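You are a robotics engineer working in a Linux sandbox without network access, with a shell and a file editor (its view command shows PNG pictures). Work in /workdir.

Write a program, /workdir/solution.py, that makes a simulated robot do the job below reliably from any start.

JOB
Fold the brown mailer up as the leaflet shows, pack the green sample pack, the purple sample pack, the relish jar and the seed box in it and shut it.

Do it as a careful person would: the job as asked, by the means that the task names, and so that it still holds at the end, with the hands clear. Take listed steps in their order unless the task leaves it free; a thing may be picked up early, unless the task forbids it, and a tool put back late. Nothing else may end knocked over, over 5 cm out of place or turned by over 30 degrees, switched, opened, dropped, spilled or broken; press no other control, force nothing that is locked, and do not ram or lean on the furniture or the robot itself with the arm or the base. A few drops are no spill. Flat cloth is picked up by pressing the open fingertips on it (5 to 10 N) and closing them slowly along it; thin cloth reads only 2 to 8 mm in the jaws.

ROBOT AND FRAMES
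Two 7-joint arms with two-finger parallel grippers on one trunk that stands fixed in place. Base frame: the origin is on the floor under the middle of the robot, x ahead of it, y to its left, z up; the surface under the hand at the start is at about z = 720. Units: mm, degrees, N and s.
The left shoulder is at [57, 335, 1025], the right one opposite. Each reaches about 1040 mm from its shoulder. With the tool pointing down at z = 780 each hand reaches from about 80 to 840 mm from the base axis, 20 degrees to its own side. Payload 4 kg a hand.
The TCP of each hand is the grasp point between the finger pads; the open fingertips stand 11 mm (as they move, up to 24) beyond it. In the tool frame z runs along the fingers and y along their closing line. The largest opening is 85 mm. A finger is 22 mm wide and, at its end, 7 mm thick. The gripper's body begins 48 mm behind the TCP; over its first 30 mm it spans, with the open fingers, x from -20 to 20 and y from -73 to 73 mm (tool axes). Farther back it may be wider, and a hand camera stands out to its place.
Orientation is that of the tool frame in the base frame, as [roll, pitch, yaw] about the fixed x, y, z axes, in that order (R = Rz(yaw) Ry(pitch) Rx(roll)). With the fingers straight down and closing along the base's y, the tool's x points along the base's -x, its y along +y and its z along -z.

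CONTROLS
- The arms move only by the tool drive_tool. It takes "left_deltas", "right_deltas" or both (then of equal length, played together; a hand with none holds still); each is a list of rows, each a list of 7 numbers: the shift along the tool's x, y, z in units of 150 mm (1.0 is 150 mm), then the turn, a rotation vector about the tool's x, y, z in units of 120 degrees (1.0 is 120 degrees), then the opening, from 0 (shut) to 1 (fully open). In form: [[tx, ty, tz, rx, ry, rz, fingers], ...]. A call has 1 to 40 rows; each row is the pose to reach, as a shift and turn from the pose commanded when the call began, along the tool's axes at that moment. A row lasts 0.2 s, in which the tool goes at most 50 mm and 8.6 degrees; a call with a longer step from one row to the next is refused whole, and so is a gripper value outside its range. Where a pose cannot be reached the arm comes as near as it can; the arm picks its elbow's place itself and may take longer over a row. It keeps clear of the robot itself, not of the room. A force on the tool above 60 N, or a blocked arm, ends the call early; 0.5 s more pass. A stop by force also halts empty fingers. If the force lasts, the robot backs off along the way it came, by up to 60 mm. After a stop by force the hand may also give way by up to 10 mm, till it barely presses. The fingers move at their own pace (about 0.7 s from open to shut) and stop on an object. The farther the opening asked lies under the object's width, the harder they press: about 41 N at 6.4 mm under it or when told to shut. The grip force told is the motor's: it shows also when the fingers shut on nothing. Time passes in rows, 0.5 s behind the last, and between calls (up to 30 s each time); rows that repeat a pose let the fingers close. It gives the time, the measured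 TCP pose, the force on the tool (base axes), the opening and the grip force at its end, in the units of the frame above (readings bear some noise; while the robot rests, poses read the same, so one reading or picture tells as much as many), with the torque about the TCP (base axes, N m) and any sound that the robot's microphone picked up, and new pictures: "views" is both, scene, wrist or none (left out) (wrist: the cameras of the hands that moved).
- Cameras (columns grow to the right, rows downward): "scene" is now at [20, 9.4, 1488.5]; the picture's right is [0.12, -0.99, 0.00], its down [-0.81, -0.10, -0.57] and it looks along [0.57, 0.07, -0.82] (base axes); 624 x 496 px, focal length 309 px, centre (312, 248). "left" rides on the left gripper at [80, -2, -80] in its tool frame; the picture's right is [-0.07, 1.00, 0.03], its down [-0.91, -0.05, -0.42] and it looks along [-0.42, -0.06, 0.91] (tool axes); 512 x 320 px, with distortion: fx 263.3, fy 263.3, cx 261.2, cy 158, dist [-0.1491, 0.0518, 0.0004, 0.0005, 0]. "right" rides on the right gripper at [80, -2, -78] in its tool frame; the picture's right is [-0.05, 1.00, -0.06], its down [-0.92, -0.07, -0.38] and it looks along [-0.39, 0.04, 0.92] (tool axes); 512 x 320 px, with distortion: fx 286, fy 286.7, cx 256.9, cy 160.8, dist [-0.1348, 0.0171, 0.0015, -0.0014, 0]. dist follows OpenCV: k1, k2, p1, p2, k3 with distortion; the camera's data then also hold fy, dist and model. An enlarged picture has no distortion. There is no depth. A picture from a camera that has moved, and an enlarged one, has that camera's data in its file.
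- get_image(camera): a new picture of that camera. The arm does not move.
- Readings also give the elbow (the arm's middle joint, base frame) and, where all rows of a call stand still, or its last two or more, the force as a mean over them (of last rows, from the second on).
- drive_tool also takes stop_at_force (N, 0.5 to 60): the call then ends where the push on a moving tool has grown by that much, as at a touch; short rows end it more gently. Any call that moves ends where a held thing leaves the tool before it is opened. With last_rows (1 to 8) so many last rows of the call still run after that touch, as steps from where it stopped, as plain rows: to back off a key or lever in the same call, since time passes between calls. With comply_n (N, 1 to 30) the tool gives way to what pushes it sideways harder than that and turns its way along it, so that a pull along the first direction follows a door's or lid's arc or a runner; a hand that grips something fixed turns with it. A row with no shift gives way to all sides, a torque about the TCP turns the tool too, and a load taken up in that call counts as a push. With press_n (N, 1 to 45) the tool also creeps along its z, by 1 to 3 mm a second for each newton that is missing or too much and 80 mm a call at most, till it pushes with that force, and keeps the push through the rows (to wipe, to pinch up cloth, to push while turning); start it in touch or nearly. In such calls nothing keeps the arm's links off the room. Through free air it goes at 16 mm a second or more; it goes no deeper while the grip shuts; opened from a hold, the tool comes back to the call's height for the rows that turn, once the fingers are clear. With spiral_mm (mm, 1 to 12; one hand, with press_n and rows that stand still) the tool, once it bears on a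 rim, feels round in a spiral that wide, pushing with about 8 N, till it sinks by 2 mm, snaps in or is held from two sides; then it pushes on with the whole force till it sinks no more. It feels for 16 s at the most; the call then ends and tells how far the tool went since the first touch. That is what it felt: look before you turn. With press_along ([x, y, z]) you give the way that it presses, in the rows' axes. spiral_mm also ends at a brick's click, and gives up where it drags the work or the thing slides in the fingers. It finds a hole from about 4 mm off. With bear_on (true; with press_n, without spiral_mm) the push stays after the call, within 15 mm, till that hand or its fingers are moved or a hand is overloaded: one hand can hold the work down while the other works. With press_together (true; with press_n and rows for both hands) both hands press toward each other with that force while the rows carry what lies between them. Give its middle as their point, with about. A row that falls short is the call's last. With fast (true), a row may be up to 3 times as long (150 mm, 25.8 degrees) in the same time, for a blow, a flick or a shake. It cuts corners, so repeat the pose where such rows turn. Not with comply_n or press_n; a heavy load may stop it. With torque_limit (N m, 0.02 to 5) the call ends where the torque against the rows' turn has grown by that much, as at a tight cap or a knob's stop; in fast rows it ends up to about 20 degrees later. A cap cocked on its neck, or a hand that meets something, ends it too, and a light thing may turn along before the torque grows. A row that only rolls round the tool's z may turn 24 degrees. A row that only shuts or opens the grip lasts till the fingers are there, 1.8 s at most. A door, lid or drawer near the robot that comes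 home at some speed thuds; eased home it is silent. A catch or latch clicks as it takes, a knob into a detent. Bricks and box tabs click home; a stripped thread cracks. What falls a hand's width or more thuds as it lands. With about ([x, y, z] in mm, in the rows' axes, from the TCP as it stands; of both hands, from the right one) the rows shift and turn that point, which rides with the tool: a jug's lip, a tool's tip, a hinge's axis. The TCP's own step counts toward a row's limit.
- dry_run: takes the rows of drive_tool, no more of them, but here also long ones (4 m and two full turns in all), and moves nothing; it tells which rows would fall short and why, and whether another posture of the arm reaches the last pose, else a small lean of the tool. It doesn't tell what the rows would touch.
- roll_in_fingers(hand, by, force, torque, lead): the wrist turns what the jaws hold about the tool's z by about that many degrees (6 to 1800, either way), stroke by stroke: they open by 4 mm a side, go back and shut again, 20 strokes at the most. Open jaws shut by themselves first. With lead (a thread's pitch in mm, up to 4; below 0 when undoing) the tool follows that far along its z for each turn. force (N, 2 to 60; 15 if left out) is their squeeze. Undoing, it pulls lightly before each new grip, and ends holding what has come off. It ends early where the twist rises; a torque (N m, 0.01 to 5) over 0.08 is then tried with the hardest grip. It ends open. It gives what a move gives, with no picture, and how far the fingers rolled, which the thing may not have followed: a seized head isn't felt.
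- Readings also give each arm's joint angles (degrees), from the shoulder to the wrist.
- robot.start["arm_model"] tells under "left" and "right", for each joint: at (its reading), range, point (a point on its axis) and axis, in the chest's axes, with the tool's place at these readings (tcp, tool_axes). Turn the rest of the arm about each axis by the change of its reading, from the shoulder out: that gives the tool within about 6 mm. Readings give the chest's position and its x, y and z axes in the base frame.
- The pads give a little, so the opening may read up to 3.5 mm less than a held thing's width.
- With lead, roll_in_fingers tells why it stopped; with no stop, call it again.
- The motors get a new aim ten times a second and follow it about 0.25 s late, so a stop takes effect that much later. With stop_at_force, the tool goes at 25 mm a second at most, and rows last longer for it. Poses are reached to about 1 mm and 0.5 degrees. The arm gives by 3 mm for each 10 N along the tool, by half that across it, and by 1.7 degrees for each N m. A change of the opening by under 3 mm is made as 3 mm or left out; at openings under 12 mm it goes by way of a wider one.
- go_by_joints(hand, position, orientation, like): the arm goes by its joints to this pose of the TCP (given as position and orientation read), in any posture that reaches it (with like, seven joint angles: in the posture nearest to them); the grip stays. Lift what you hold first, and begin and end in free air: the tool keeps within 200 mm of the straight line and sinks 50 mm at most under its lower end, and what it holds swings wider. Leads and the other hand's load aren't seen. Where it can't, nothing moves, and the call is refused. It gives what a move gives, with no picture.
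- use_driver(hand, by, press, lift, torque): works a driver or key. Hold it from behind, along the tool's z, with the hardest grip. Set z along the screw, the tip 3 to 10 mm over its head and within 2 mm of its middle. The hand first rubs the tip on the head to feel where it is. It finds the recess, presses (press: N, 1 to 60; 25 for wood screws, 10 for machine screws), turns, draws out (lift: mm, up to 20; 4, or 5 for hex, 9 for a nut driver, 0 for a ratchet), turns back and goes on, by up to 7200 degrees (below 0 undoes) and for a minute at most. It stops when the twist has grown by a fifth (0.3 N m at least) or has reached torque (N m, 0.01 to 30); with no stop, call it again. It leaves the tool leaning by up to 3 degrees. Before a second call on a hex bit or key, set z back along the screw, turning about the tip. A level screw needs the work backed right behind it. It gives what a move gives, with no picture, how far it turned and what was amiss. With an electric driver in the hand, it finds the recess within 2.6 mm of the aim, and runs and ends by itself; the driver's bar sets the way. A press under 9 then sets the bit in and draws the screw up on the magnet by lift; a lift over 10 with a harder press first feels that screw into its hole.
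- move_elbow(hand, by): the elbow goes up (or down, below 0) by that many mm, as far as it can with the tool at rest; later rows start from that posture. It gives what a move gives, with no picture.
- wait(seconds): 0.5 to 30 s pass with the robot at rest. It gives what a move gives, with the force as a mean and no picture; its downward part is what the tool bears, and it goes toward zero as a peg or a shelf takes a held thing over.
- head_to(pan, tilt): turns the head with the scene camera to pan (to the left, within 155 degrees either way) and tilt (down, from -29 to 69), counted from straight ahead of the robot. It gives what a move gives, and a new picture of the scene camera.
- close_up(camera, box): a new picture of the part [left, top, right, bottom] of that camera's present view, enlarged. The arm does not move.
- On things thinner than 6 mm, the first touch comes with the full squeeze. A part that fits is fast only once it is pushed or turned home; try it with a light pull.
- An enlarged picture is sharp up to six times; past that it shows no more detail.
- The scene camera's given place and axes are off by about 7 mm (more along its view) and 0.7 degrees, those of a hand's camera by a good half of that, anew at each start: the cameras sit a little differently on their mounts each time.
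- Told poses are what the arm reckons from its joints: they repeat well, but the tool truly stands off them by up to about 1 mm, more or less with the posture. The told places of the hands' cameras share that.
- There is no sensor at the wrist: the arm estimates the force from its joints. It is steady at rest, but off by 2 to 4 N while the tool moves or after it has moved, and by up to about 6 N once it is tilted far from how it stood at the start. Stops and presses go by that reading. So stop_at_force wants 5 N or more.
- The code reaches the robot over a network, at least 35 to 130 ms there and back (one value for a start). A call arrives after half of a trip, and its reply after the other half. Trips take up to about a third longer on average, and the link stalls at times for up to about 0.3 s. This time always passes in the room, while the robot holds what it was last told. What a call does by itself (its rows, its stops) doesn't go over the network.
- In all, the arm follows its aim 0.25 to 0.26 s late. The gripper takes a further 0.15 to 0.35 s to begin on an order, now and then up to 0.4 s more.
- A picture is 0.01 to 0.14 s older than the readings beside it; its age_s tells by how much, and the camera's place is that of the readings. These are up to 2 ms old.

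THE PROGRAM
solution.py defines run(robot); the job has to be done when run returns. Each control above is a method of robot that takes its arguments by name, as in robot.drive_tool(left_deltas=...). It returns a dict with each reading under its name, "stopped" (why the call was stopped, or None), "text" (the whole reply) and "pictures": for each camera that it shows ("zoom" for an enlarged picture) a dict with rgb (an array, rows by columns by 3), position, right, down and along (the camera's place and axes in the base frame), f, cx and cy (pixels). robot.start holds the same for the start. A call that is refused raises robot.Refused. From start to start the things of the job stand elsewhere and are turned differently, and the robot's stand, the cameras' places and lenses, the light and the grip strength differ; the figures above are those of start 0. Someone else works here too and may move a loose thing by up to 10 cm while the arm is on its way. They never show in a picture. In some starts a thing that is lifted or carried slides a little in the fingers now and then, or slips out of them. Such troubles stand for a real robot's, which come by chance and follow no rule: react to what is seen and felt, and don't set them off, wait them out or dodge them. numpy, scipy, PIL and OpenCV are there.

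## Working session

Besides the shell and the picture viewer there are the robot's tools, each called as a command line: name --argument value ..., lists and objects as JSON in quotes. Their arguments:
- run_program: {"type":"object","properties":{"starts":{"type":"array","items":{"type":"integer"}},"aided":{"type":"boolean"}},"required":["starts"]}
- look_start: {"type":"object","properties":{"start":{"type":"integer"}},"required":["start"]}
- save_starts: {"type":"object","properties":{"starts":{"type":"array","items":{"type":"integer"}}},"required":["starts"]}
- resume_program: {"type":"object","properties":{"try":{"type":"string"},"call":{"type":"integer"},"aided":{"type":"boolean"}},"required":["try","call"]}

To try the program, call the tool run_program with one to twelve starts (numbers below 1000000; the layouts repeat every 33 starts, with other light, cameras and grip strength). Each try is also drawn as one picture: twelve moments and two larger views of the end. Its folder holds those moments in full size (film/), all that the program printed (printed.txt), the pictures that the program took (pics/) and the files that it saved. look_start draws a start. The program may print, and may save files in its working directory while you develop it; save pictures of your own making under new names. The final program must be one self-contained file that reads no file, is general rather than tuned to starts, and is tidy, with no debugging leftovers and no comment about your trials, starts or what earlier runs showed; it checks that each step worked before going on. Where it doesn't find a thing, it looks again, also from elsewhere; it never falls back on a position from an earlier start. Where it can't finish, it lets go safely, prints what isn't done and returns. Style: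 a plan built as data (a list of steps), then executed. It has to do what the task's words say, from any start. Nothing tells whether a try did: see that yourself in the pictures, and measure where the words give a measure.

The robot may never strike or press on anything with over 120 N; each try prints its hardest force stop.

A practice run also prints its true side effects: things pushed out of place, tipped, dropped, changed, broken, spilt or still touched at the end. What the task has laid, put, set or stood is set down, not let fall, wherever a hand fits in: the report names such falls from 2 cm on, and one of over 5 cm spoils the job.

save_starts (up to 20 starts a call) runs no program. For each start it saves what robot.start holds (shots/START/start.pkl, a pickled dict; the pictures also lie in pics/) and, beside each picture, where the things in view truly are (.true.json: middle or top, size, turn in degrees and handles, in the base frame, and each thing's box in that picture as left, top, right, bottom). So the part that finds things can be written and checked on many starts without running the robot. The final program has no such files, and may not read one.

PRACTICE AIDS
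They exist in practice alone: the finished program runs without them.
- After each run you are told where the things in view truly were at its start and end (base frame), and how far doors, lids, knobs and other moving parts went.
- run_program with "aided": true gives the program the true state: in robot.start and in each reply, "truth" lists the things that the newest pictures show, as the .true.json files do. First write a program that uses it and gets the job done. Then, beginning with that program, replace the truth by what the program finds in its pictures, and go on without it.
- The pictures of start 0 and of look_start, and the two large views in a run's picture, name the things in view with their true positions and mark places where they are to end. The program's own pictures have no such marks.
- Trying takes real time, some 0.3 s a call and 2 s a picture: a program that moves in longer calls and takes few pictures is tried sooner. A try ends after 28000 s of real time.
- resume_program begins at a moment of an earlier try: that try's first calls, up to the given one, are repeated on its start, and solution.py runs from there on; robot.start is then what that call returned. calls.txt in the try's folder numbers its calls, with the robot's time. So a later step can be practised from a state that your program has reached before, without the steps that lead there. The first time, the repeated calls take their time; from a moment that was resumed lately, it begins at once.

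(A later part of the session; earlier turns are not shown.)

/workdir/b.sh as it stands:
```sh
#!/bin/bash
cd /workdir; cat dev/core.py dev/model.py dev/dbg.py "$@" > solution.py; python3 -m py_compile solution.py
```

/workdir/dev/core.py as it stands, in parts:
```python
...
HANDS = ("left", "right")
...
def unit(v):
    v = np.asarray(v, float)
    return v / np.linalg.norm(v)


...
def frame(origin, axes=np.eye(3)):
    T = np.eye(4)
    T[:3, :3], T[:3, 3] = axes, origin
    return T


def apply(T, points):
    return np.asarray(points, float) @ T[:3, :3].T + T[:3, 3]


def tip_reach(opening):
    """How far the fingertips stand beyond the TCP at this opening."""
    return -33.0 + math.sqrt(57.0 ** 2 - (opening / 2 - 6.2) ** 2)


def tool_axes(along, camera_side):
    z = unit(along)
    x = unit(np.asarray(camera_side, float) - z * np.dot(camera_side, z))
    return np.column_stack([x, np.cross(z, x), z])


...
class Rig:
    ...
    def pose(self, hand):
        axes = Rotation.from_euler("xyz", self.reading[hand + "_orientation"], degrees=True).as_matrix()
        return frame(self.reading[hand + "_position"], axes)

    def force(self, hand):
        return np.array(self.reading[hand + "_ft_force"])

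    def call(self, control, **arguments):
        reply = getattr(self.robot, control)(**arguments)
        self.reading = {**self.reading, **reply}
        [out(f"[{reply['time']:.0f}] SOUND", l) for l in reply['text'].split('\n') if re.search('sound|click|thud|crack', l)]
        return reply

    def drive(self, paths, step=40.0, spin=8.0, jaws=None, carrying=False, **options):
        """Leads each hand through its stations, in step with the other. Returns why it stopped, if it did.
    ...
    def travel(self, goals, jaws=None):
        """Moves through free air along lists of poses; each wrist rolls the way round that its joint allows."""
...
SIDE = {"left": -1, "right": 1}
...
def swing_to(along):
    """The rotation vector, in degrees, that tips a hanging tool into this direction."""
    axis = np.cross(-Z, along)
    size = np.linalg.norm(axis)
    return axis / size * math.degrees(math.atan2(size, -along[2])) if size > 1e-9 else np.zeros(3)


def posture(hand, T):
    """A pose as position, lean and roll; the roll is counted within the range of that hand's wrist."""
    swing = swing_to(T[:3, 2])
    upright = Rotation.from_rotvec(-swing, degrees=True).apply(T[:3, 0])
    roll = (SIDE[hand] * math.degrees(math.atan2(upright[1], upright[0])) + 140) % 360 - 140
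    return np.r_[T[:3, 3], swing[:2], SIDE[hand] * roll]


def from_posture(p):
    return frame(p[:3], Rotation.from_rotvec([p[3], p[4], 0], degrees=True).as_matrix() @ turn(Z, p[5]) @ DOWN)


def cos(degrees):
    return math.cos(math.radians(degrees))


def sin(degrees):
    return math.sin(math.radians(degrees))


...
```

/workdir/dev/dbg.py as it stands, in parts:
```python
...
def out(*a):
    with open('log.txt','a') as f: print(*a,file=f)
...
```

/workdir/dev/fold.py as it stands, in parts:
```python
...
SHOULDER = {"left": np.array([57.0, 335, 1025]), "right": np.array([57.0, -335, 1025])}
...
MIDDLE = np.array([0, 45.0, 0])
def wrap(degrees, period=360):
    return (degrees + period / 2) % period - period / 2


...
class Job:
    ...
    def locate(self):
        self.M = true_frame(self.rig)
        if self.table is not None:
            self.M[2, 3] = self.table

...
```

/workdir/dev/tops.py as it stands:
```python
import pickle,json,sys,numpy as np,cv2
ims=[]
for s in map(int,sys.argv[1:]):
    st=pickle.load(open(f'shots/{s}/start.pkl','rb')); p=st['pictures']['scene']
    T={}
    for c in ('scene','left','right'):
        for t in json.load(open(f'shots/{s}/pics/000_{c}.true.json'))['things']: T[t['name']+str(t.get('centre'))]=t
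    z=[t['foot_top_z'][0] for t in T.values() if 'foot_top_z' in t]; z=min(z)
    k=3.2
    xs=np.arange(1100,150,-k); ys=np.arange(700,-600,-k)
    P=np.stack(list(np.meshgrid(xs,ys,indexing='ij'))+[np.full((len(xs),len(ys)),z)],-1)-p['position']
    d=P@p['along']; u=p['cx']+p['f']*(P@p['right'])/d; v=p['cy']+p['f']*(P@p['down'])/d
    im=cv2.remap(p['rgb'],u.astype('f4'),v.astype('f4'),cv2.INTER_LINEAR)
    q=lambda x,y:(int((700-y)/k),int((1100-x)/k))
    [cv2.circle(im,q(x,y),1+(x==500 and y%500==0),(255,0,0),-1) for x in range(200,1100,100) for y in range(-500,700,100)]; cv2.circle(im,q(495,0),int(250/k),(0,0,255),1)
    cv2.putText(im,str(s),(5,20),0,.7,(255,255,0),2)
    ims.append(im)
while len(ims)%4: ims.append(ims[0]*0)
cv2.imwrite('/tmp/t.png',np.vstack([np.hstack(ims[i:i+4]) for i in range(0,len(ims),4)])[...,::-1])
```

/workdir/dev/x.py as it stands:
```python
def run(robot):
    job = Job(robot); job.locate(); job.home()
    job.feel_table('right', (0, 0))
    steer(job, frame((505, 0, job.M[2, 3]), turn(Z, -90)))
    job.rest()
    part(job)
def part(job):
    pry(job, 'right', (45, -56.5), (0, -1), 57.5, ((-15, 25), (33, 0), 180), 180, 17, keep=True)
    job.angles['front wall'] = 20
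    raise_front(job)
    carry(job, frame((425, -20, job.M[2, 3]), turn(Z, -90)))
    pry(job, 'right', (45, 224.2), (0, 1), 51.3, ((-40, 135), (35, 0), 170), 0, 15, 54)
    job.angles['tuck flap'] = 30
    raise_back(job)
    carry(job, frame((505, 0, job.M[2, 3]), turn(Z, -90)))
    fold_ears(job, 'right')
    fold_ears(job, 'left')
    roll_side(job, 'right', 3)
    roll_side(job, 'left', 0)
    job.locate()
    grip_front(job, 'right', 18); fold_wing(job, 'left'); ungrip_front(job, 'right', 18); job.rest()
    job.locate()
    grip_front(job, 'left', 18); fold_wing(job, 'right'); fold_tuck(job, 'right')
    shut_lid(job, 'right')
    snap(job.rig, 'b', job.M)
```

View /tmp/t.png

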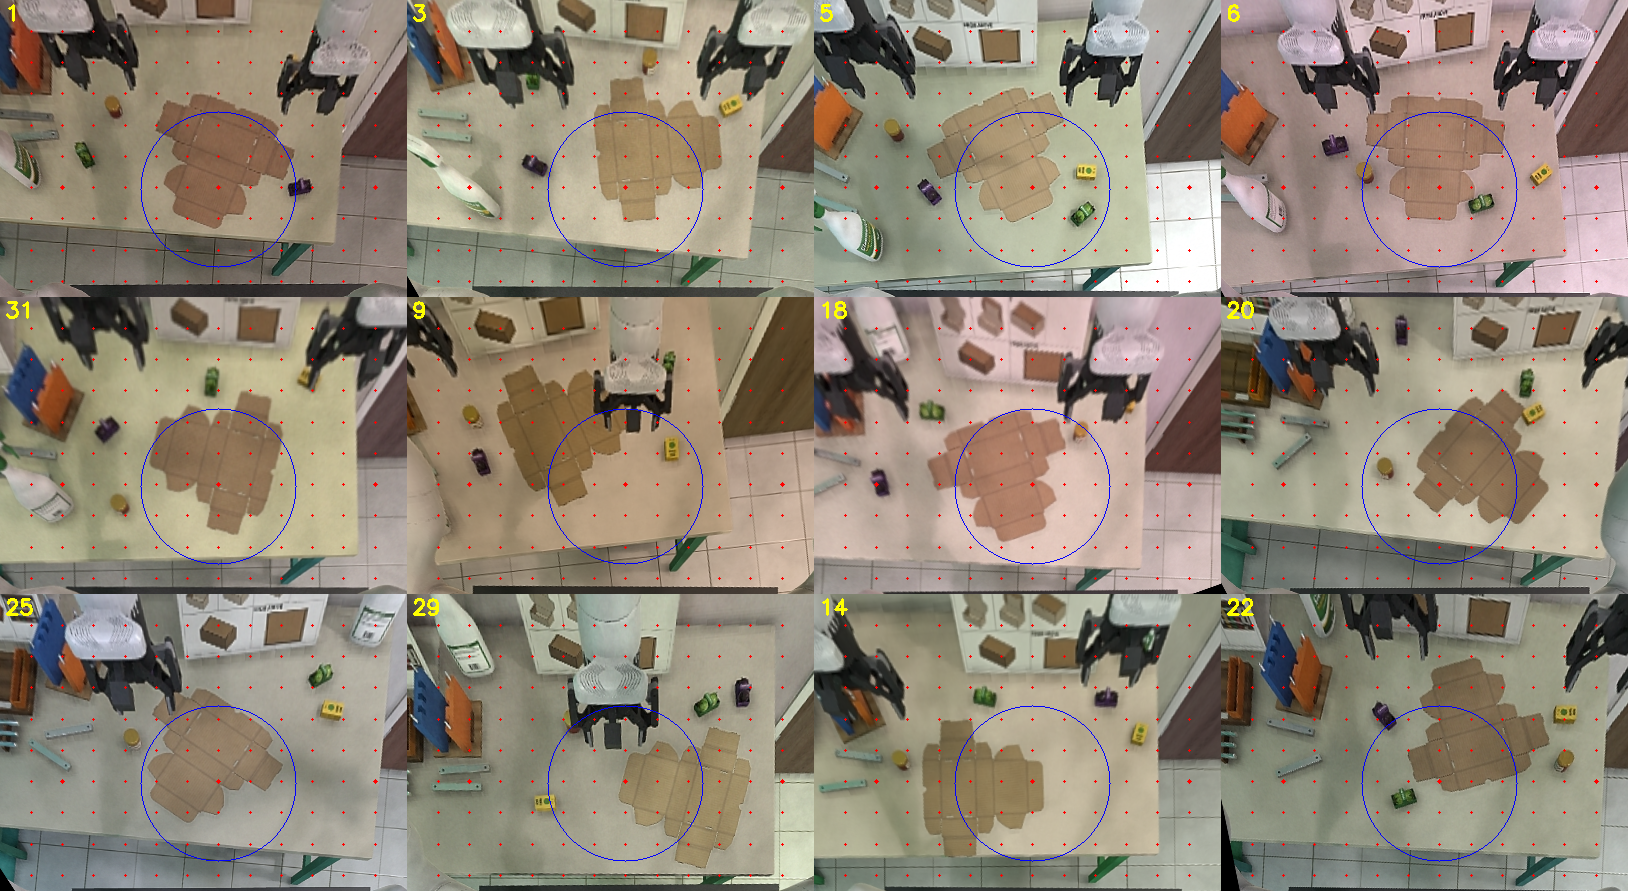

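```bash
cd /workdir && python3 - <<'E'
import cv2,glob,numpy as np
f=sorted(glob.glob('runs/024_start2/s0[12]*.png'))+sorted(glob.glob('runs/029_start2/s0*.png'))+glob.glob('runs/034_start101/s02*.png')+glob.glob('runs/034_start134/s02*.png')
ims=[cv2.imread(x) for x in f]; print([i.shape for i in ims])
ims=[cv2.resize(i,(624,496)) for i in ims]
cv2.imwrite('/tmp/t.png',np.vstack([np.hstack(ims[:3]),np.hstack(ims[3:6])]))
E
```

```text
[(496, 624, 3), (496, 624, 3), (496, 624, 3), (496, 624, 3), (496, 624, 3), (496, 624, 3)]
```

View /tmp/t.png

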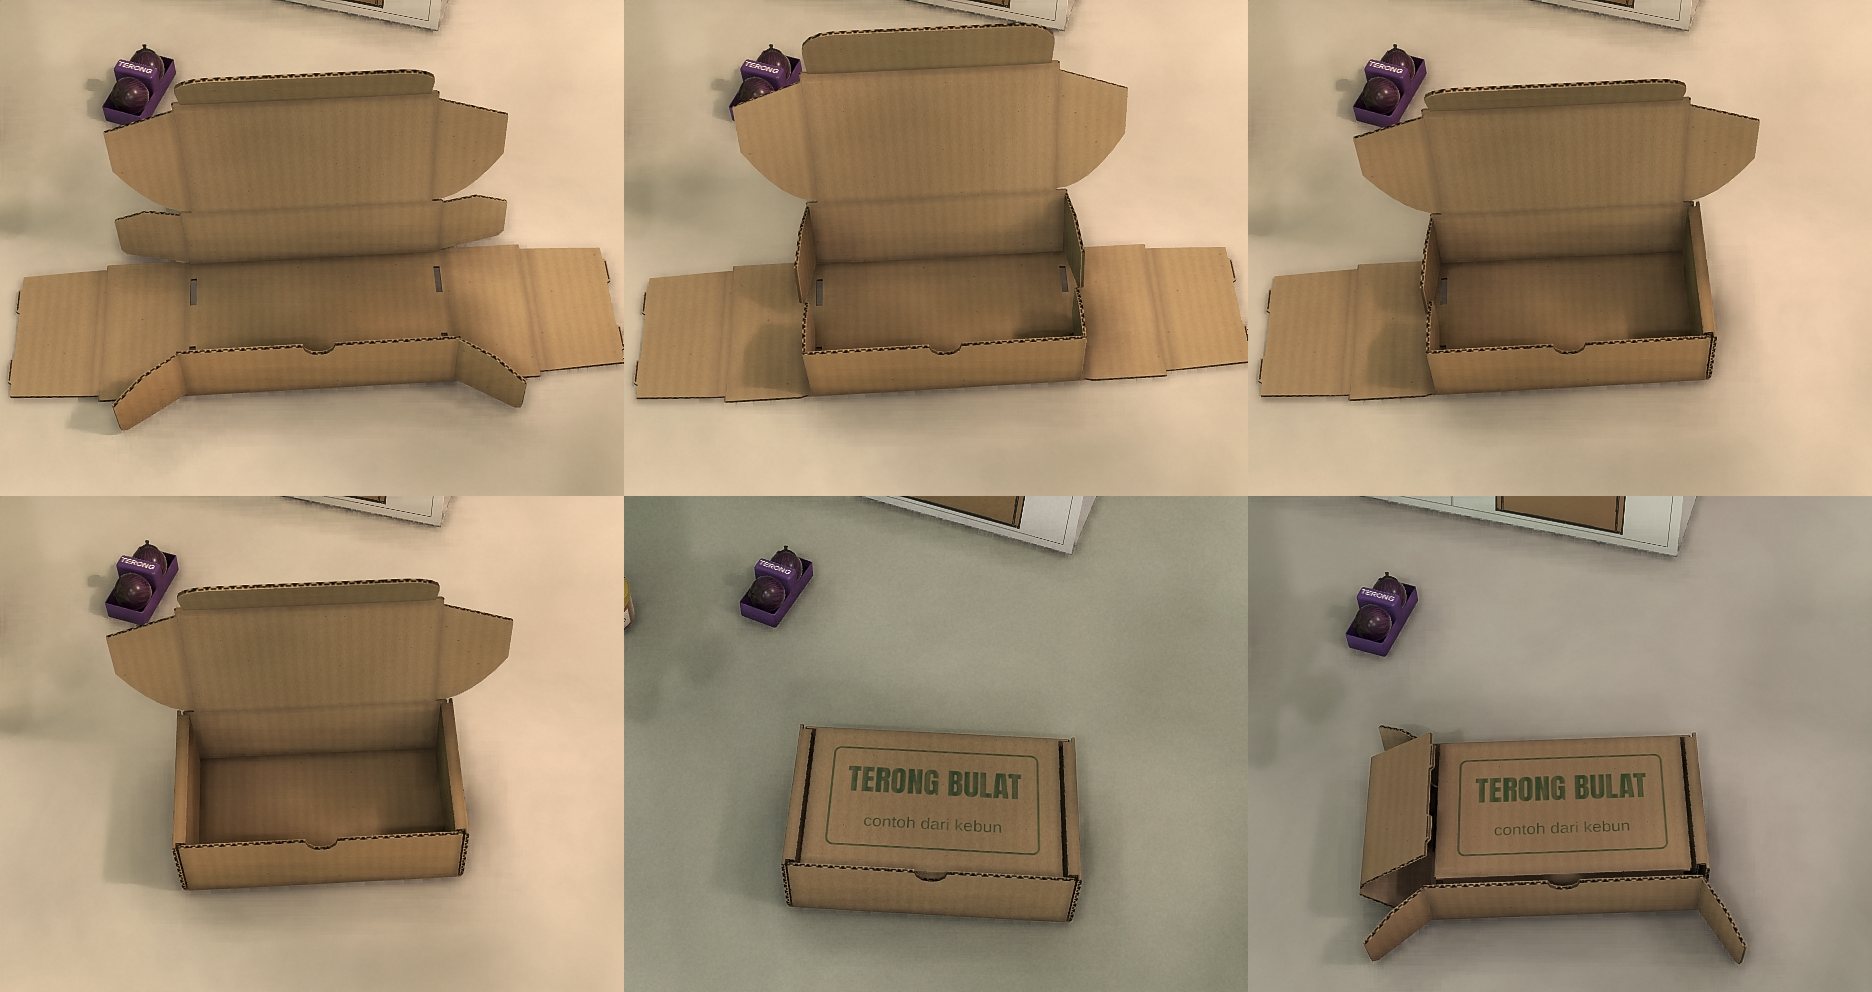

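```bash
cd /workdir && python3 - <<'E'
s=open('dev/core.py').read()
s=s.replace('''    roll = (SIDE[hand] * math.degrees(math.atan2(upright[1], upright[0])) + 140) % 360 - 140
    return np.r_[T[:3, 3], swing[:2], SIDE[hand] * roll]
''','''    ahead = bearing(wrist_of(T) - SHOULDER[hand])
    return np.r_[T[:3, 3], swing[:2], ahead + wrap(bearing(upright) - ahead)]
''') if False else s
open('dev/x.py','w').write('''
import pickle
def bearing(v): return math.degrees(math.atan2(v[1], v[0]))
def posture(hand, T):
    swing = swing_to(T[:3, 2])
    upright = Rotation.from_rotvec(-swing, degrees=True).apply(T[:3, 0])
    ahead = bearing(T[:3, 3] - SHOULDER[hand])
    return np.r_[T[:3, 3], swing[:2], ahead + wrap(bearing(upright) - ahead)]
def leaning(tip, heading, lean, opening):
    u = np.array([cos(heading), sin(heading), 0]); along = -cos(lean) * Z - sin(lean) * u
    return frame(tip - along * tip_reach(opening), tool_axes(along, u))
def ease(hand, T):
    away = T[:3, 3] - SHOULDER[hand]
    d = np.linalg.norm(apply(T, -310 * Z) - SHOULDER[hand])
    return min(715 - d, d - 270, 3 * (160 - abs(posture(hand, T)[5] - bearing(away))), 400 * (T[:3, 2] @ unit(away * [1, 1, 0]) + sin(21)))
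def run(robot):
    job = Job(robot); rig = job.rig; D = []
    def shot(tag, cam, box):
        r = rig.call('close_up', camera=cam, box=box)
        D.append(dict(tag=tag, cam=cam, pic=r['pictures']['zoom'], truth=r.get('truth'), poses={h: rig.pose(h) for h in HANDS}, table=job.table))
        pickle.dump(D, open('data.pkl', 'wb'))
    rig.drive({h: [frame([*rig.aim[h][:2, 3], 1090], rig.aim[h][:3, :3])] for h in HANDS})
    H = {}
    for h in HANDS:
        H[h] = T = from_posture([400, -SIDE[h] * 330, 1090, 0, 0, SIDE[h] * 110])
        rig.call("go_by_joints", hand=h, position=T[:3, 3].tolist(), orientation=Rotation.from_matrix(T[:3, :3]).as_euler("xyz", degrees=True).tolist(), like=[-45, 30, -70, 100, 30, 85, 65])
        rig.aim[h] = T
        out(h, rig.reading[h + '_joint angles'], rig.reading[h + '_elbow'], rig.reading['time'])
    p = rig.call('head_to', pan=0, tilt=52)['pictures']['scene']
    D.append(dict(tag='base', cam='scene', pic=p, truth=rig.reading['truth']))
    things = [t for t in rig.reading['truth'] if t['name'] in ('sample pack', 'relish jar', 'seed box')]
    job.locate()
    def box(points):
        d = np.array(points, float) - p['position']; z = d @ p['along']
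        u, v = p['cx'] + p['f'] * (d @ p['right']) / z, p['cy'] + p['f'] * (d @ p['down']) / z
        return [int(u.min()), int(v.min()), int(u.max()), int(v.max())]
    shot('all', 'scene', box([(x, y, 720) for x in (330, 1030) for y in (-520, 520)]))
    mid = apply(job.M, MIDDLE)
    shot('blank', 'scene', box([mid + (x, y, 0) for x in (-240, 240) for y in (-240, 240)]))
    for i, t in enumerate(things):
        shot(f'item{i}', 'scene', box([np.add(t['centre'], (x, y, 0)) for x in (-130, 130) for y in (-130, 130)]))
    hand = 'left' if mid[1] > 0 else 'right'
    def Q(z): return leaning(np.r_[mid[:2], z], SIDE[hand] * 110, 0, 0)
    rig.travel({hand: [Q(900), Q(745)]}, jaws={hand: 0})
    rig.drive({hand: [Q(700)]}, step=2, stop_at_force=6)
    job.table = job.tip(hand)[2] - 3
    out('table', job.table, job.M[2, 3], rig.force(hand))
    rig.drive({hand: [Q(900)]})
    for k in (0, 1):
        G = {}
        for h in HANDS:
            spot = np.array([min(mid[0], 620), np.clip(mid[1], -140, 140) - SIDE[h] * 165, job.table + 170])
            G[h] = [leaning(spot, bearing(spot - SHOULDER[h]) + SIDE[h] * (130 - 180 * k), 0, 85)]
        if k == 0:
            rig.travel({hand: G[hand]})
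        rig.travel(G, jaws={h: 85 for h in HANDS})
        for h in HANDS: shot(f'cal{k}', h, [0, 0, 512, 320])
    rig.travel({h: [H[h]] for h in HANDS})
    for i, t in enumerate(things):
        w, top = t['size'][0], t['size'][2]
        tip = np.r_[t['centre'][:2], job.table + (10 if top < 25 else 22)]
        options = [(ease(h, leaning(tip + 40 * Z, t['yaw'] + a, l, w)), h, a, l) for l in (14, 0, -10, -20, -30, -40, -50) for h in HANDS for a in (90, -90)]
        ok = [o for o in options if o[0] > 0]
        if not ok: out('no grasp', t); continue
        e, h, a, l = max(o for o in ok if o[3] == ok[0][3])
        G = leaning(tip, t['yaw'] + a, l, w); up = lambda T, z: frame(T[:3, 3] + z * Z, T[:3, :3])
        B = G @ frame(-75 * Z)
        rig.travel({h: [up(B, 120), B]}, jaws={h: 85})
        shot(f'near{i}', h, [64, 40, 448, 280])
        rig.drive({h: [(G, w + 20)]}, step=15)
        rig.drive({h: [(G, w - 4)]})
        o, f = rig.reading[h + '_opening'], rig.reading[h + '_finger_force']
        rig.drive({h: [up(G, 15)]})
        shot(f'held{i}', h, [64, 0, 448, 240])
        n = min([x for x in rig.reading['truth'] if x['name'] == t['name']], key=lambda x: np.linalg.norm(np.subtract(x['centre'], t['centre'])))
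        out(t['name'], t['size'], h, a, l, f'ease{e:.0f}', o, f, np.subtract(n['centre'], t['centre']), n['tilt'], rig.force(h), rig.reading[h + '_joint angles'][3:])
        rig.drive({h: [G]}, step=5); rig.drive({h: [(G, w + 20)]}); rig.drive({h: [B]})
        rig.travel({h: [up(B, 120), H[h]]})
''')
E
./b.sh dev/fold.py dev/lid.py dev/x.py
```

```text
(no output)
```

run_program --starts '[3,7,9,18,20,27]' --aided true

```text
start 3: the program ran to its end; ended at 91 s after 61 calls; force stops 0; side effects: none; picture: runs/035_start3/film.png
truly, at the start (base frame, mm): brown mailer middle [596.0, -29.0, 719.0], turned -174.0 degrees; sample pack middle [815.0, 280.0, 733.0], turned 85.0 degrees; brown mailer inside top [596.0, -33.0, 720.0], turned -174.0 degrees; sample pack middle [541.0, 276.0, 733.0], turned -25.0 degrees; relish jar middle [848.0, -78.0, 736.0], turned -27.0 degrees; seed box middle [727.0, -333.0, 726.0], turned 26.0 degrees; brown mailer right lid wing middle [505.0, -209.0, 719.0], turned to 0.0 degrees (shut 90.0, open 0.0); brown mailer right back ear middle [485.0, -124.0, 719.0], turned to 0.0 degrees (shut 90.0, open 0.0); brown mailer lid middle [613.0, -197.0, 719.0], turned to -0.0 degrees (shut 90.0, open 0.0); brown mailer tuck flap middle [621.0, -277.0, 719.0], turned to -0.0 degrees (shut 90.0, open 0.0); brown mailer back wall middle [605.0, -114.0, 719.0], turned to -0.0 degrees (shut 90.0, open 0.0); brown mailer right outer wall middle [469.0, -41.0, 719.0], turned to -0.0 degrees (shut 90.0, open 0.0); brown mailer right wall top middle [437.0, -44.0, 719.0], turned to 0.0 degrees (shut 90.0, open 0.0); brown mailer right inner wall middle [405.0, -48.0, 719.0], turned to 0.0 degrees (shut 90.0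, open 0.0); brown mailer right front ear middle [469.0, 43.0, 719.0], turned to -0.0 degrees (shut 90.0, open 0.0); brown mailer left lid wing middle [721.0, -187.0, 719.0], turned to 0.0 degrees (shut 90.0, open 0.0)
truly, at the end (base frame, mm): brown mailer middle [596.0, -29.0, 719.0], turned -174.0 degrees; sample pack middle [778.0, 213.0, 733.0], turned 82.0 degrees; brown mailer inside top [596.0, -33.0, 720.0], turned -174.0 degrees; sample pack middle [541.0, 276.0, 733.0], turned -25.0 degrees; relish jar middle [849.0, -78.0, 736.0], turned -28.0 degrees; seed box middle [726.0, -333.0, 726.0], turned 26.0 degrees; spray bottle middle [416.0, 438.0, 852.0], turned -115.0 degrees; brown mailer right lid wing middle [505.0, -209.0, 719.0], turned to 0.0 degrees (shut 90.0, open 0.0); brown mailer right back ear middle [485.0, -124.0, 719.0], turned to -0.0 degrees (shut 90.0, open 0.0); brown mailer tuck flap middle [621.0, -277.0, 719.0], turned to -0.0 degrees (shut 90.0, open 0.0); brown mailer lid middle [613.0, -197.0, 719.0], turned to -0.0 degrees (shut 90.0, open 0.0)
truly, parts that move: brown mailer right lid wing turns from 90 (shut) to 0 (open) degrees: 0 at the start, 0 to 0 on the way, 0 at the end; brown mailer right back ear turns from 90 (shut) to 0 (open) degrees: 0 at the start, 0 to 0 on the way, -0 at the end; brown mailer lid turns from 90 (shut) to 0 (open) degrees: -0 at the start, -0 to -0 on the way, -0 at the end; brown mailer tuck flap turns from 90 (shut) to 0 (open) degrees: -0 at the start, -0 to -0 on the way, -0 at the end; brown mailer back wall turns from 90 (shut) to 0 (open) degrees: -0 at the start, -0 to -0 on the way, -0 at the end; brown mailer right outer wall turns from 90 (shut) to 0 (open) degrees: -0 at the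 start, -0 to -0 on the way, -0 at the end; brown mailer right wall top turns from 90 (shut) to 0 (open) degrees: 0 at the start, 0 to 0 on the way, 0 at the end; brown mailer right inner wall turns from 90 (shut) to 0 (open) degrees: 0 at the start, 0 to 0 on the way, 0 at the end

start 7: the program ran to its end; ended at 109 s after 61 calls; force stops 0; side effects: none; picture: runs/035_start7/film.png
truly, at the start (base frame, mm): brown mailer middle [622.0, -114.0, 727.0], turned 70.0 degrees; sample pack middle [534.0, 316.0, 742.0], turned -105.0 degrees; brown mailer inside top [618.0, -113.0, 728.0], turned 70.0 degrees; sample pack middle [743.0, -342.0, 742.0], turned -3.0 degrees; relish jar middle [755.0, 250.0, 741.0], turned -129.0 degrees; seed box middle [865.0, -277.0, 734.0], turned 146.0 degrees; brown mailer left back ear middle [501.0, -197.0, 727.0], turned to 0.0 degrees (shut 90.0, open 0.0); brown mailer right lid wing middle [500.0, 47.0, 727.0], turned to 0.0 degrees (shut 90.0, open 0.0); brown mailer left outer wall middle [578.0, -234.0, 727.0], turned to -0.0 degrees (shut 90.0, open 0.0); brown mailer left wall top middle [566.0, -264.0, 727.0], turned to 0.0 degrees (shut 90.0, open 0.0); brown mailer right back ear middle [585.0, 27.0, 727.0], turned to 0.0 degrees (shut 90.0, open 0.0); brown mailer left inner wall middle [555.0, -294.0, 727.0], turned to 0.0 degrees (shut 90.0, open 0.0); brown mailer left lid wing middle [425.0, -156.0, 727.0], turned to 0.0 degrees (shut 90.0, open 0.0); brown mailer back wall middle [542.0, -84.0, 727.0], turned to -0.0 degrees (shut 90.0, open 0.0); brown mailer right inner wall middle [689.0, 65.0, 727.0], turned to 0.0 degrees (shut 90.0, open 0.0); brown mailer right wall top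 middle [678.0, 36.0, 727.0], turned to 0.0 degrees (shut 90.0, open 0.0)
truly, at the end (base frame, mm): brown mailer middle [622.0, -114.0, 727.0], turned 70.0 degrees; sample pack middle [534.0, 318.0, 742.0], turned -104.0 degrees; brown mailer inside top [618.0, -113.0, 728.0], turned 70.0 degrees; sample pack middle [744.0, -340.0, 742.0], turned -2.0 degrees; relish jar middle [704.0, 286.0, 741.0], turned -128.0 degrees; seed box middle [865.0, -278.0, 734.0], turned 146.0 degrees; brown mailer left inner wall middle [555.0, -294.0, 727.0], turned to -0.0 degrees (shut 90.0, open 0.0); brown mailer left back ear middle [501.0, -197.0, 727.0], turned to 0.0 degrees (shut 90.0, open 0.0); brown mailer left lid wing middle [425.0, -156.0, 727.0], turned to 0.0 degrees (shut 90.0, open 0.0); brown mailer left wall top middle [566.0, -264.0, 727.0], turned to -0.0 degrees (shut 90.0, open 0.0); keeper bar middle [520.0, 494.0, 730.0], turned 36.0 degrees; brown mailer left outer wall middle [578.0, -234.0, 727.0], turned to 0.0 degrees (shut 90.0, open 0.0)
truly, parts that move: brown mailer left back ear turns from 90 (shut) to 0 (open) degrees: 0 at the start, 0 to 0 on the way, 0 at the end; brown mailer right lid wing turns from 90 (shut) to 0 (open) degrees: 0 at the start, 0 to 0 on the way, 0 at the end; brown mailer left outer wall turns from 90 (shut) to 0 (open) degrees: -0 at the start, -0 to -0 on the way, 0 at the end; brown mailer left wall top turns from 90 (shut) to 0 (open) degrees: 0 at the start, 0 to 0 on the way, -0 at the end; brown mailer right back ear turns from 90 (shut) to 0 (open) degrees: 0 at the start, 0 to 0 on the way, 0 at the end; brown mailer left inner wall turns from 90 (shut) to 0 (open) degrees: 0 at the start, 0 to 0 on the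 way, -0 at the end; brown mailer left lid wing turns from 90 (shut) to 0 (open) degrees: 0 at the start, 0 to 0 on the way, 0 at the end; brown mailer back wall turns from 90 (shut) to 0 (open) degrees: -0 at the start, -0 to -0 on the way, -0 at the end

start 9: the program ran to its end; ended at 110 s after 61 calls; force stops 0; side effects: none; picture: runs/035_start9/film.png
truly, at the start (base frame, mm): brown mailer middle [639.0, 253.0, 714.0], turned -156.0 degrees; sample pack middle [844.0, -130.0, 730.0], turned 79.0 degrees; brown mailer inside top [640.0, 250.0, 715.0], turned -156.0 degrees; sample pack middle [550.0, 449.0, 730.0], turned 108.0 degrees; relish jar middle [682.0, 469.0, 730.0], turned -56.0 degrees; seed box middle [592.0, -143.0, 722.0], turned 93.0 degrees; brown mailer front wall middle [604.0, 331.0, 714.0], turned to 0.0 degrees (shut 90.0, open 0.0); brown mailer left front ear middle [714.0, 379.0, 714.0], turned to -0.0 degrees (shut 90.0, open 0.0); brown mailer right front ear middle [495.0, 281.0, 714.0], turned to -0.0 degrees (shut 90.0, open 0.0); brown mailer right lid wing middle [609.0, 54.0, 714.0], turned to 0.0 degrees (shut 90.0, open 0.0); brown mailer right back ear middle [563.0, 128.0, 714.0], turned to 0.0 degrees (shut 90.0, open 0.0); spray bottle middle [375.0, 588.0, 847.0], turned -146.0 degrees; brown mailer right inner wall middle [464.0, 175.0, 714.0], turned to 0.0 degrees (shut 90.0, open 0.0); brown mailer left outer wall middle [755.0, 305.0, 714.0], turned to -0.0 degrees (shut 90.0, open 0.0); brown mailer right wall top middle [493.0, 188.0, 714.0], turned to 0.0 degrees (shut 90.0, open 0.0); brown mailer left wall top middle [785.0, 318.0, 714.0], turned to 0.0 degrees (shut 90.0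, open 0.0)
truly, at the end (base frame, mm): brown mailer middle [639.0, 253.0, 714.0], turned -156.0 degrees; sample pack middle [905.0, -77.0, 730.0], turned 83.0 degrees; brown mailer inside top [640.0, 250.0, 715.0], turned -156.0 degrees; sample pack middle [550.0, 448.0, 730.0], turned 108.0 degrees; relish jar middle [682.0, 468.0, 730.0], turned -55.0 degrees; seed box middle [592.0, -142.0, 722.0], turned 93.0 degrees; spray bottle middle [375.0, 588.0, 847.0], turned -146.0 degrees; brown mailer right front ear middle [495.0, 281.0, 714.0], turned to -0.0 degrees (shut 90.0, open 0.0); brown mailer right inner wall middle [464.0, 175.0, 714.0], turned to 0.0 degrees (shut 90.0, open 0.0); brown mailer right wall top middle [493.0, 188.0, 714.0], turned to -0.0 degrees (shut 90.0, open 0.0); brown mailer right outer wall middle [522.0, 201.0, 714.0], turned to -0.0 degrees (shut 90.0, open 0.0); brown mailer front wall middle [604.0, 331.0, 714.0], turned to -0.0 degrees (shut 90.0, open 0.0)
truly, parts that move: brown mailer front wall turns from 90 (shut) to 0 (open) degrees: 0 at the start, 0 to 0 on the way, -0 at the end; brown mailer left front ear turns from 90 (shut) to 0 (open) degrees: -0 at the start, -0 to -0 on the way, -0 at the end; brown mailer right front ear turns from 90 (shut) to 0 (open) degrees: -0 at the start, -0 to -0 on the way, -0 at the end; brown mailer right lid wing turns from 90 (shut) to 0 (open) degrees: 0 at the start, 0 to 0 on the way, 0 at the end; brown mailer right back ear turns from 90 (shut) to 0 (open) degrees: 0 at the start, 0 to 0 on the way, 0 at the end; brown mailer right inner wall turns from 90 (shut) to 0 (open) degrees: 0 at the start, 0 to 0 on the way, 0 at the end; brown mailer left outer wall turns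 from 90 (shut) to 0 (open) degrees: -0 at the start, -0 to -0 on the way, -0 at the end; brown mailer right wall top turns from 90 (shut) to 0 (open) degrees: 0 at the start, 0 to 0 on the way, -0 at the end

start 18: the program ran to its end; ended at 98 s after 61 calls; force stops 0; side effects: none; picture: runs/035_start18/film.png
truly, at the start (base frame, mm): brown mailer middle [608.0, 105.0, 721.0], turned 108.0 degrees; sample pack middle [738.0, 309.0, 736.0], turned 175.0 degrees; brown mailer inside top [604.0, 104.0, 723.0], turned 108.0 degrees; sample pack middle [512.0, 475.0, 736.0], turned 102.0 degrees; relish jar middle [663.0, -162.0, 737.0], turned -57.0 degrees; seed box middle [772.0, -319.0, 729.0], turned 77.0 degrees; brown mailer left lid wing middle [479.0, -51.0, 721.0], turned to 0.0 degrees (shut 90.0, open 0.0); brown mailer right inner wall middle [549.0, 287.0, 721.0], turned to 0.0 degrees (shut 90.0, open 0.0); brown mailer right back ear middle [491.0, 193.0, 721.0], turned to 0.0 degrees (shut 90.0, open 0.0); brown mailer right wall top middle [559.0, 257.0, 721.0], turned to 0.0 degrees (shut 90.0, open 0.0); brown mailer right outer wall middle [568.0, 226.0, 721.0], turned to -0.0 degrees (shut 90.0, open 0.0); brown mailer right lid wing middle [412.0, 155.0, 721.0], turned to 0.0 degrees (shut 90.0, open 0.0); brown mailer left back ear middle [564.0, -35.0, 721.0], turned to 0.0 degrees (shut 90.0, open 0.0); brown mailer tuck flap middle [370.0, 28.0, 721.0], turned to -0.0 degrees (shut 90.0, open 0.0); brown mailer lid middle [446.0, 53.0, 721.0], turned to -0.0 degrees (shut 90.0, open 0.0); brown mailer right front ear middle [651.0, 245.0, 721.0], turned to -0.0 degrees (shut 90.0, open 0.0)
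truly, at the end (base frame, mm): brown mailer middle [608.0, 105.0, 721.0], turned 108.0 degrees; sample pack middle [738.0, 309.0, 736.0], turned 175.0 degrees; brown mailer inside top [604.0, 104.0, 723.0], turned 108.0 degrees; sample pack middle [512.0, 475.0, 736.0], turned 102.0 degrees; relish jar middle [663.0, -163.0, 737.0], turned -57.0 degrees; seed box middle [772.0, -320.0, 729.0], turned 77.0 degrees; brown mailer right inner wall middle [549.0, 287.0, 721.0], turned to 0.0 degrees (shut 90.0, open 0.0); brown mailer right back ear middle [491.0, 193.0, 721.0], turned to 0.0 degrees (shut 90.0, open 0.0); brown mailer right wall top middle [559.0, 257.0, 721.0], turned to -0.0 degrees (shut 90.0, open 0.0); brown mailer right lid wing middle [412.0, 155.0, 721.0], turned to 0.0 degrees (shut 90.0, open 0.0); brown mailer right outer wall middle [568.0, 226.0, 721.0], turned to -0.0 degrees (shut 90.0, open 0.0)
truly, parts that move: brown mailer left lid wing turns from 90 (shut) to 0 (open) degrees: 0 at the start, 0 to 0 on the way, 0 at the end; brown mailer right inner wall turns from 90 (shut) to 0 (open) degrees: 0 at the start, 0 to 0 on the way, 0 at the end; brown mailer right back ear turns from 90 (shut) to 0 (open) degrees: 0 at the start, 0 to 0 on the way, 0 at the end; brown mailer right wall top turns from 90 (shut) to 0 (open) degrees: 0 at the start, 0 to 0 on the way, -0 at the end; brown mailer right outer wall turns from 90 (shut) to 0 (open) degrees: -0 at the start, -0 to -0 on the way, -0 at the end; brown mailer right lid wing turns from 90 (shut) to 0 (open) degrees: 0 at the start, 0 to 0 on the way, 0 at the end; brown mailer left back ear turns from 90 (shut) to 0 (open) degrees: 0 at the start, 0 to 0 on the way, 0 at the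 end; brown mailer tuck flap turns from 90 (shut) to 0 (open) degrees: -0 at the start, -0 to -0 on the way, -0 at the end

start 20: the program ran to its end; ended at 105 s after 61 calls; force stops 0; side effects: none; picture: runs/035_start20/film.png
truly, at the start (base frame, mm): brown mailer middle [607.0, -96.0, 713.0], turned 139.0 degrees; sample pack middle [815.0, -278.0, 728.0], turned 85.0 degrees; brown mailer inside top [604.0, -99.0, 715.0], turned 139.0 degrees; sample pack middle [985.0, 118.0, 728.0], turned 90.0 degrees; relish jar middle [539.0, 169.0, 730.0], turned -149.0 degrees; seed box middle [719.0, -300.0, 721.0], turned -150.0 degrees; brown mailer left lid wing middle [578.0, -296.0, 713.0], turned to 0.0 degrees (shut 90.0, open 0.0); brown mailer tuck flap middle [444.0, -285.0, 713.0], turned to -0.0 degrees (shut 90.0, open 0.0); brown mailer lid middle [496.0, -224.0, 713.0], turned to -0.0 degrees (shut 90.0, open 0.0); brown mailer left back ear middle [643.0, -238.0, 713.0], turned to 0.0 degrees (shut 90.0, open 0.0); brown mailer right front ear middle [571.0, 46.0, 713.0], turned to -0.0 degrees (shut 90.0, open 0.0); brown mailer right inner wall middle [462.0, 29.0, 713.0], turned to 0.0 degrees (shut 90.0, open 0.0); brown mailer back wall middle [551.0, -161.0, 713.0], turned to -0.0 degrees (shut 90.0, open 0.0); brown mailer right wall top middle [486.0, 8.0, 713.0], turned to 0.0 degrees (shut 90.0, open 0.0); brown mailer right outer wall middle [510.0, -13.0, 713.0], turned to -0.0 degrees (shut 90.0, open 0.0); brown mailer left outer wall middle [703.0, -179.0, 713.0], turned to -0.0 degrees (shut 90.0, open 0.0)
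truly, at the end (base frame, mm): brown mailer middle [607.0, -96.0, 713.0], turned 139.0 degrees; sample pack middle [815.0, -277.0, 728.0], turned 85.0 degrees; brown mailer inside top [604.0, -99.0, 715.0], turned 139.0 degrees; sample pack middle [985.0, 117.0, 728.0], turned 90.0 degrees; relish jar middle [540.0, 169.0, 730.0], turned -149.0 degrees; seed box middle [720.0, -300.0, 721.0], turned -150.0 degrees; brown mailer tuck flap middle [444.0, -285.0, 713.0], turned to -0.0 degrees (shut 90.0, open 0.0); brown mailer lid middle [496.0, -224.0, 713.0], turned to 0.0 degrees (shut 90.0, open 0.0); brown mailer right lid wing middle [414.0, -154.0, 713.0], turned to 0.0 degrees (shut 90.0, open 0.0); brown mailer left lid wing middle [578.0, -296.0, 713.0], turned to 0.0 degrees (shut 90.0, open 0.0); brown mailer back wall middle [551.0, -161.0, 713.0], turned to -0.0 degrees (shut 90.0, open 0.0); keeper bar middle [604.0, 469.0, 717.0], turned 41.0 degrees
truly, parts that move: brown mailer left lid wing turns from 90 (shut) to 0 (open) degrees: 0 at the start, 0 to 0 on the way, 0 at the end; brown mailer tuck flap turns from 90 (shut) to 0 (open) degrees: -0 at the start, -0 to -0 on the way, -0 at the end; brown mailer lid turns from 90 (shut) to 0 (open) degrees: -0 at the start, -0 to -0 on the way, 0 at the end; brown mailer left back ear turns from 90 (shut) to 0 (open) degrees: 0 at the start, 0 to 0 on the way, 0 at the end; brown mailer right front ear turns from 90 (shut) to 0 (open) degrees: -0 at the start, -0 to -0 on the way, -0 at the end; brown mailer right inner wall turns from 90 (shut) to 0 (open) degrees: 0 at the start, 0 to 0 on the way, -0 at the end; brown mailer back wall turns from 90 (shut) to 0 (open) degrees: -0 at the start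, -0 to -0 on the way, -0 at the end; brown mailer right wall top turns from 90 (shut) to 0 (open) degrees: 0 at the start, 0 to 0 on the way, -0 at the end

start 27: the program ran to its end; ended at 81 s after 51 calls; force stops 0; side effects: none; picture: runs/035_start27/film.png
truly, at the start (base frame, mm): brown mailer middle [600.0, -143.0, 727.0], turned 65.0 degrees; sample pack middle [474.0, 261.0, 743.0], turned 117.0 degrees; brown mailer inside top [597.0, -141.0, 729.0], turned 65.0 degrees; sample pack middle [629.0, 258.0, 743.0], turned -108.0 degrees; relish jar middle [685.0, -300.0, 744.0], turned -110.0 degrees; seed box middle [771.0, -264.0, 736.0], turned -179.0 degrees; brown mailer left back ear middle [473.0, -215.0, 727.0], turned to 0.0 degrees (shut 90.0, open 0.0); brown mailer left wall top middle [532.0, -287.0, 727.0], turned to 0.0 degrees (shut 90.0, open 0.0); brown mailer left outer wall middle [546.0, -258.0, 727.0], turned to -0.0 degrees (shut 90.0, open 0.0); brown mailer left inner wall middle [518.0, -316.0, 727.0], turned to 0.0 degrees (shut 90.0, open 0.0); brown mailer left lid wing middle [400.0, -168.0, 727.0], turned to 0.0 degrees (shut 90.0, open 0.0); brown mailer left front ear middle [625.0, -287.0, 727.0], turned to -0.0 degrees (shut 90.0, open 0.0); brown mailer back wall middle [523.0, -106.0, 727.0], turned to -0.0 degrees (shut 90.0, open 0.0); brown mailer lid middle [447.0, -70.0, 727.0], turned to -0.0 degrees (shut 90.0, open 0.0); brown mailer front wall middle [677.0, -180.0, 727.0], turned to 0.0 degrees (shut 90.0, open 0.0); brown mailer right lid wing middle [493.0, 28.0, 727.0], turned to 0.0 degrees (shut 90.0, open 0.0)
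truly, at the end (base frame, mm): brown mailer middle [601.0, -143.0, 728.0], turned 65.0 degrees; sample pack middle [473.0, 262.0, 743.0], turned 117.0 degrees; brown mailer inside top [597.0, -141.0, 729.0], turned 65.0 degrees; sample pack middle [628.0, 259.0, 743.0], turned -107.0 degrees; relish jar middle [684.0, -300.0, 744.0], turned -110.0 degrees; seed box middle [771.0, -264.0, 736.0], turned -179.0 degrees; brown mailer left inner wall middle [518.0, -316.0, 728.0], turned to -0.0 degrees (shut 90.0, open 0.0); brown mailer left back ear middle [473.0, -215.0, 728.0], turned to 0.0 degrees (shut 90.0, open 0.0); brown mailer left wall top middle [532.0, -287.0, 728.0], turned to -0.0 degrees (shut 90.0, open 0.0); brown mailer left outer wall middle [546.0, -258.0, 728.0], turned to 0.0 degrees (shut 90.0, open 0.0); brown mailer left lid wing middle [400.0, -168.0, 728.0], turned to 0.0 degrees (shut 90.0, open 0.0); keeper bar middle [453.0, 510.0, 731.0], turned 38.0 degrees; brown mailer left front ear middle [625.0, -287.0, 728.0], turned to 0.0 degrees (shut 90.0, open 0.0); brown mailer back wall middle [523.0, -106.0, 727.0], turned to -0.0 degrees (shut 90.0, open 0.0); brown mailer lid middle [447.0, -70.0, 727.0], turned to 0.0 degrees (shut 90.0, open 0.0)
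truly, parts that move: brown mailer left back ear turns from 90 (shut) to 0 (open) degrees: 0 at the start, 0 to 0 on the way, 0 at the end; brown mailer left wall top turns from 90 (shut) to 0 (open) degrees: 0 at the start, 0 to 0 on the way, -0 at the end; brown mailer left outer wall turns from 90 (shut) to 0 (open) degrees: -0 at the start, -0 to -0 on the way, 0 at the end; brown mailer left inner wall turns from 90 (shut) to 0 (open) degrees: 0 at the start, 0 to 0 on the way, -0 at the end; brown mailer left lid wing turns from 90 (shut) to 0 (open) degrees: 0 at the start, 0 to 0 on the way, 0 at the end; brown mailer left front ear turns from 90 (shut) to 0 (open) degrees: -0 at the start, -0 to -0 on the way, 0 at the end; brown mailer back wall turns from 90 (shut) to 0 (open) degrees: -0 at the start, -0 to -0 on the way, -0 at the end; brown mailer lid turns from 90 (shut) to 0 (open) degrees: -0 at the start, -0 to -0 on the way, 0 at the end
```

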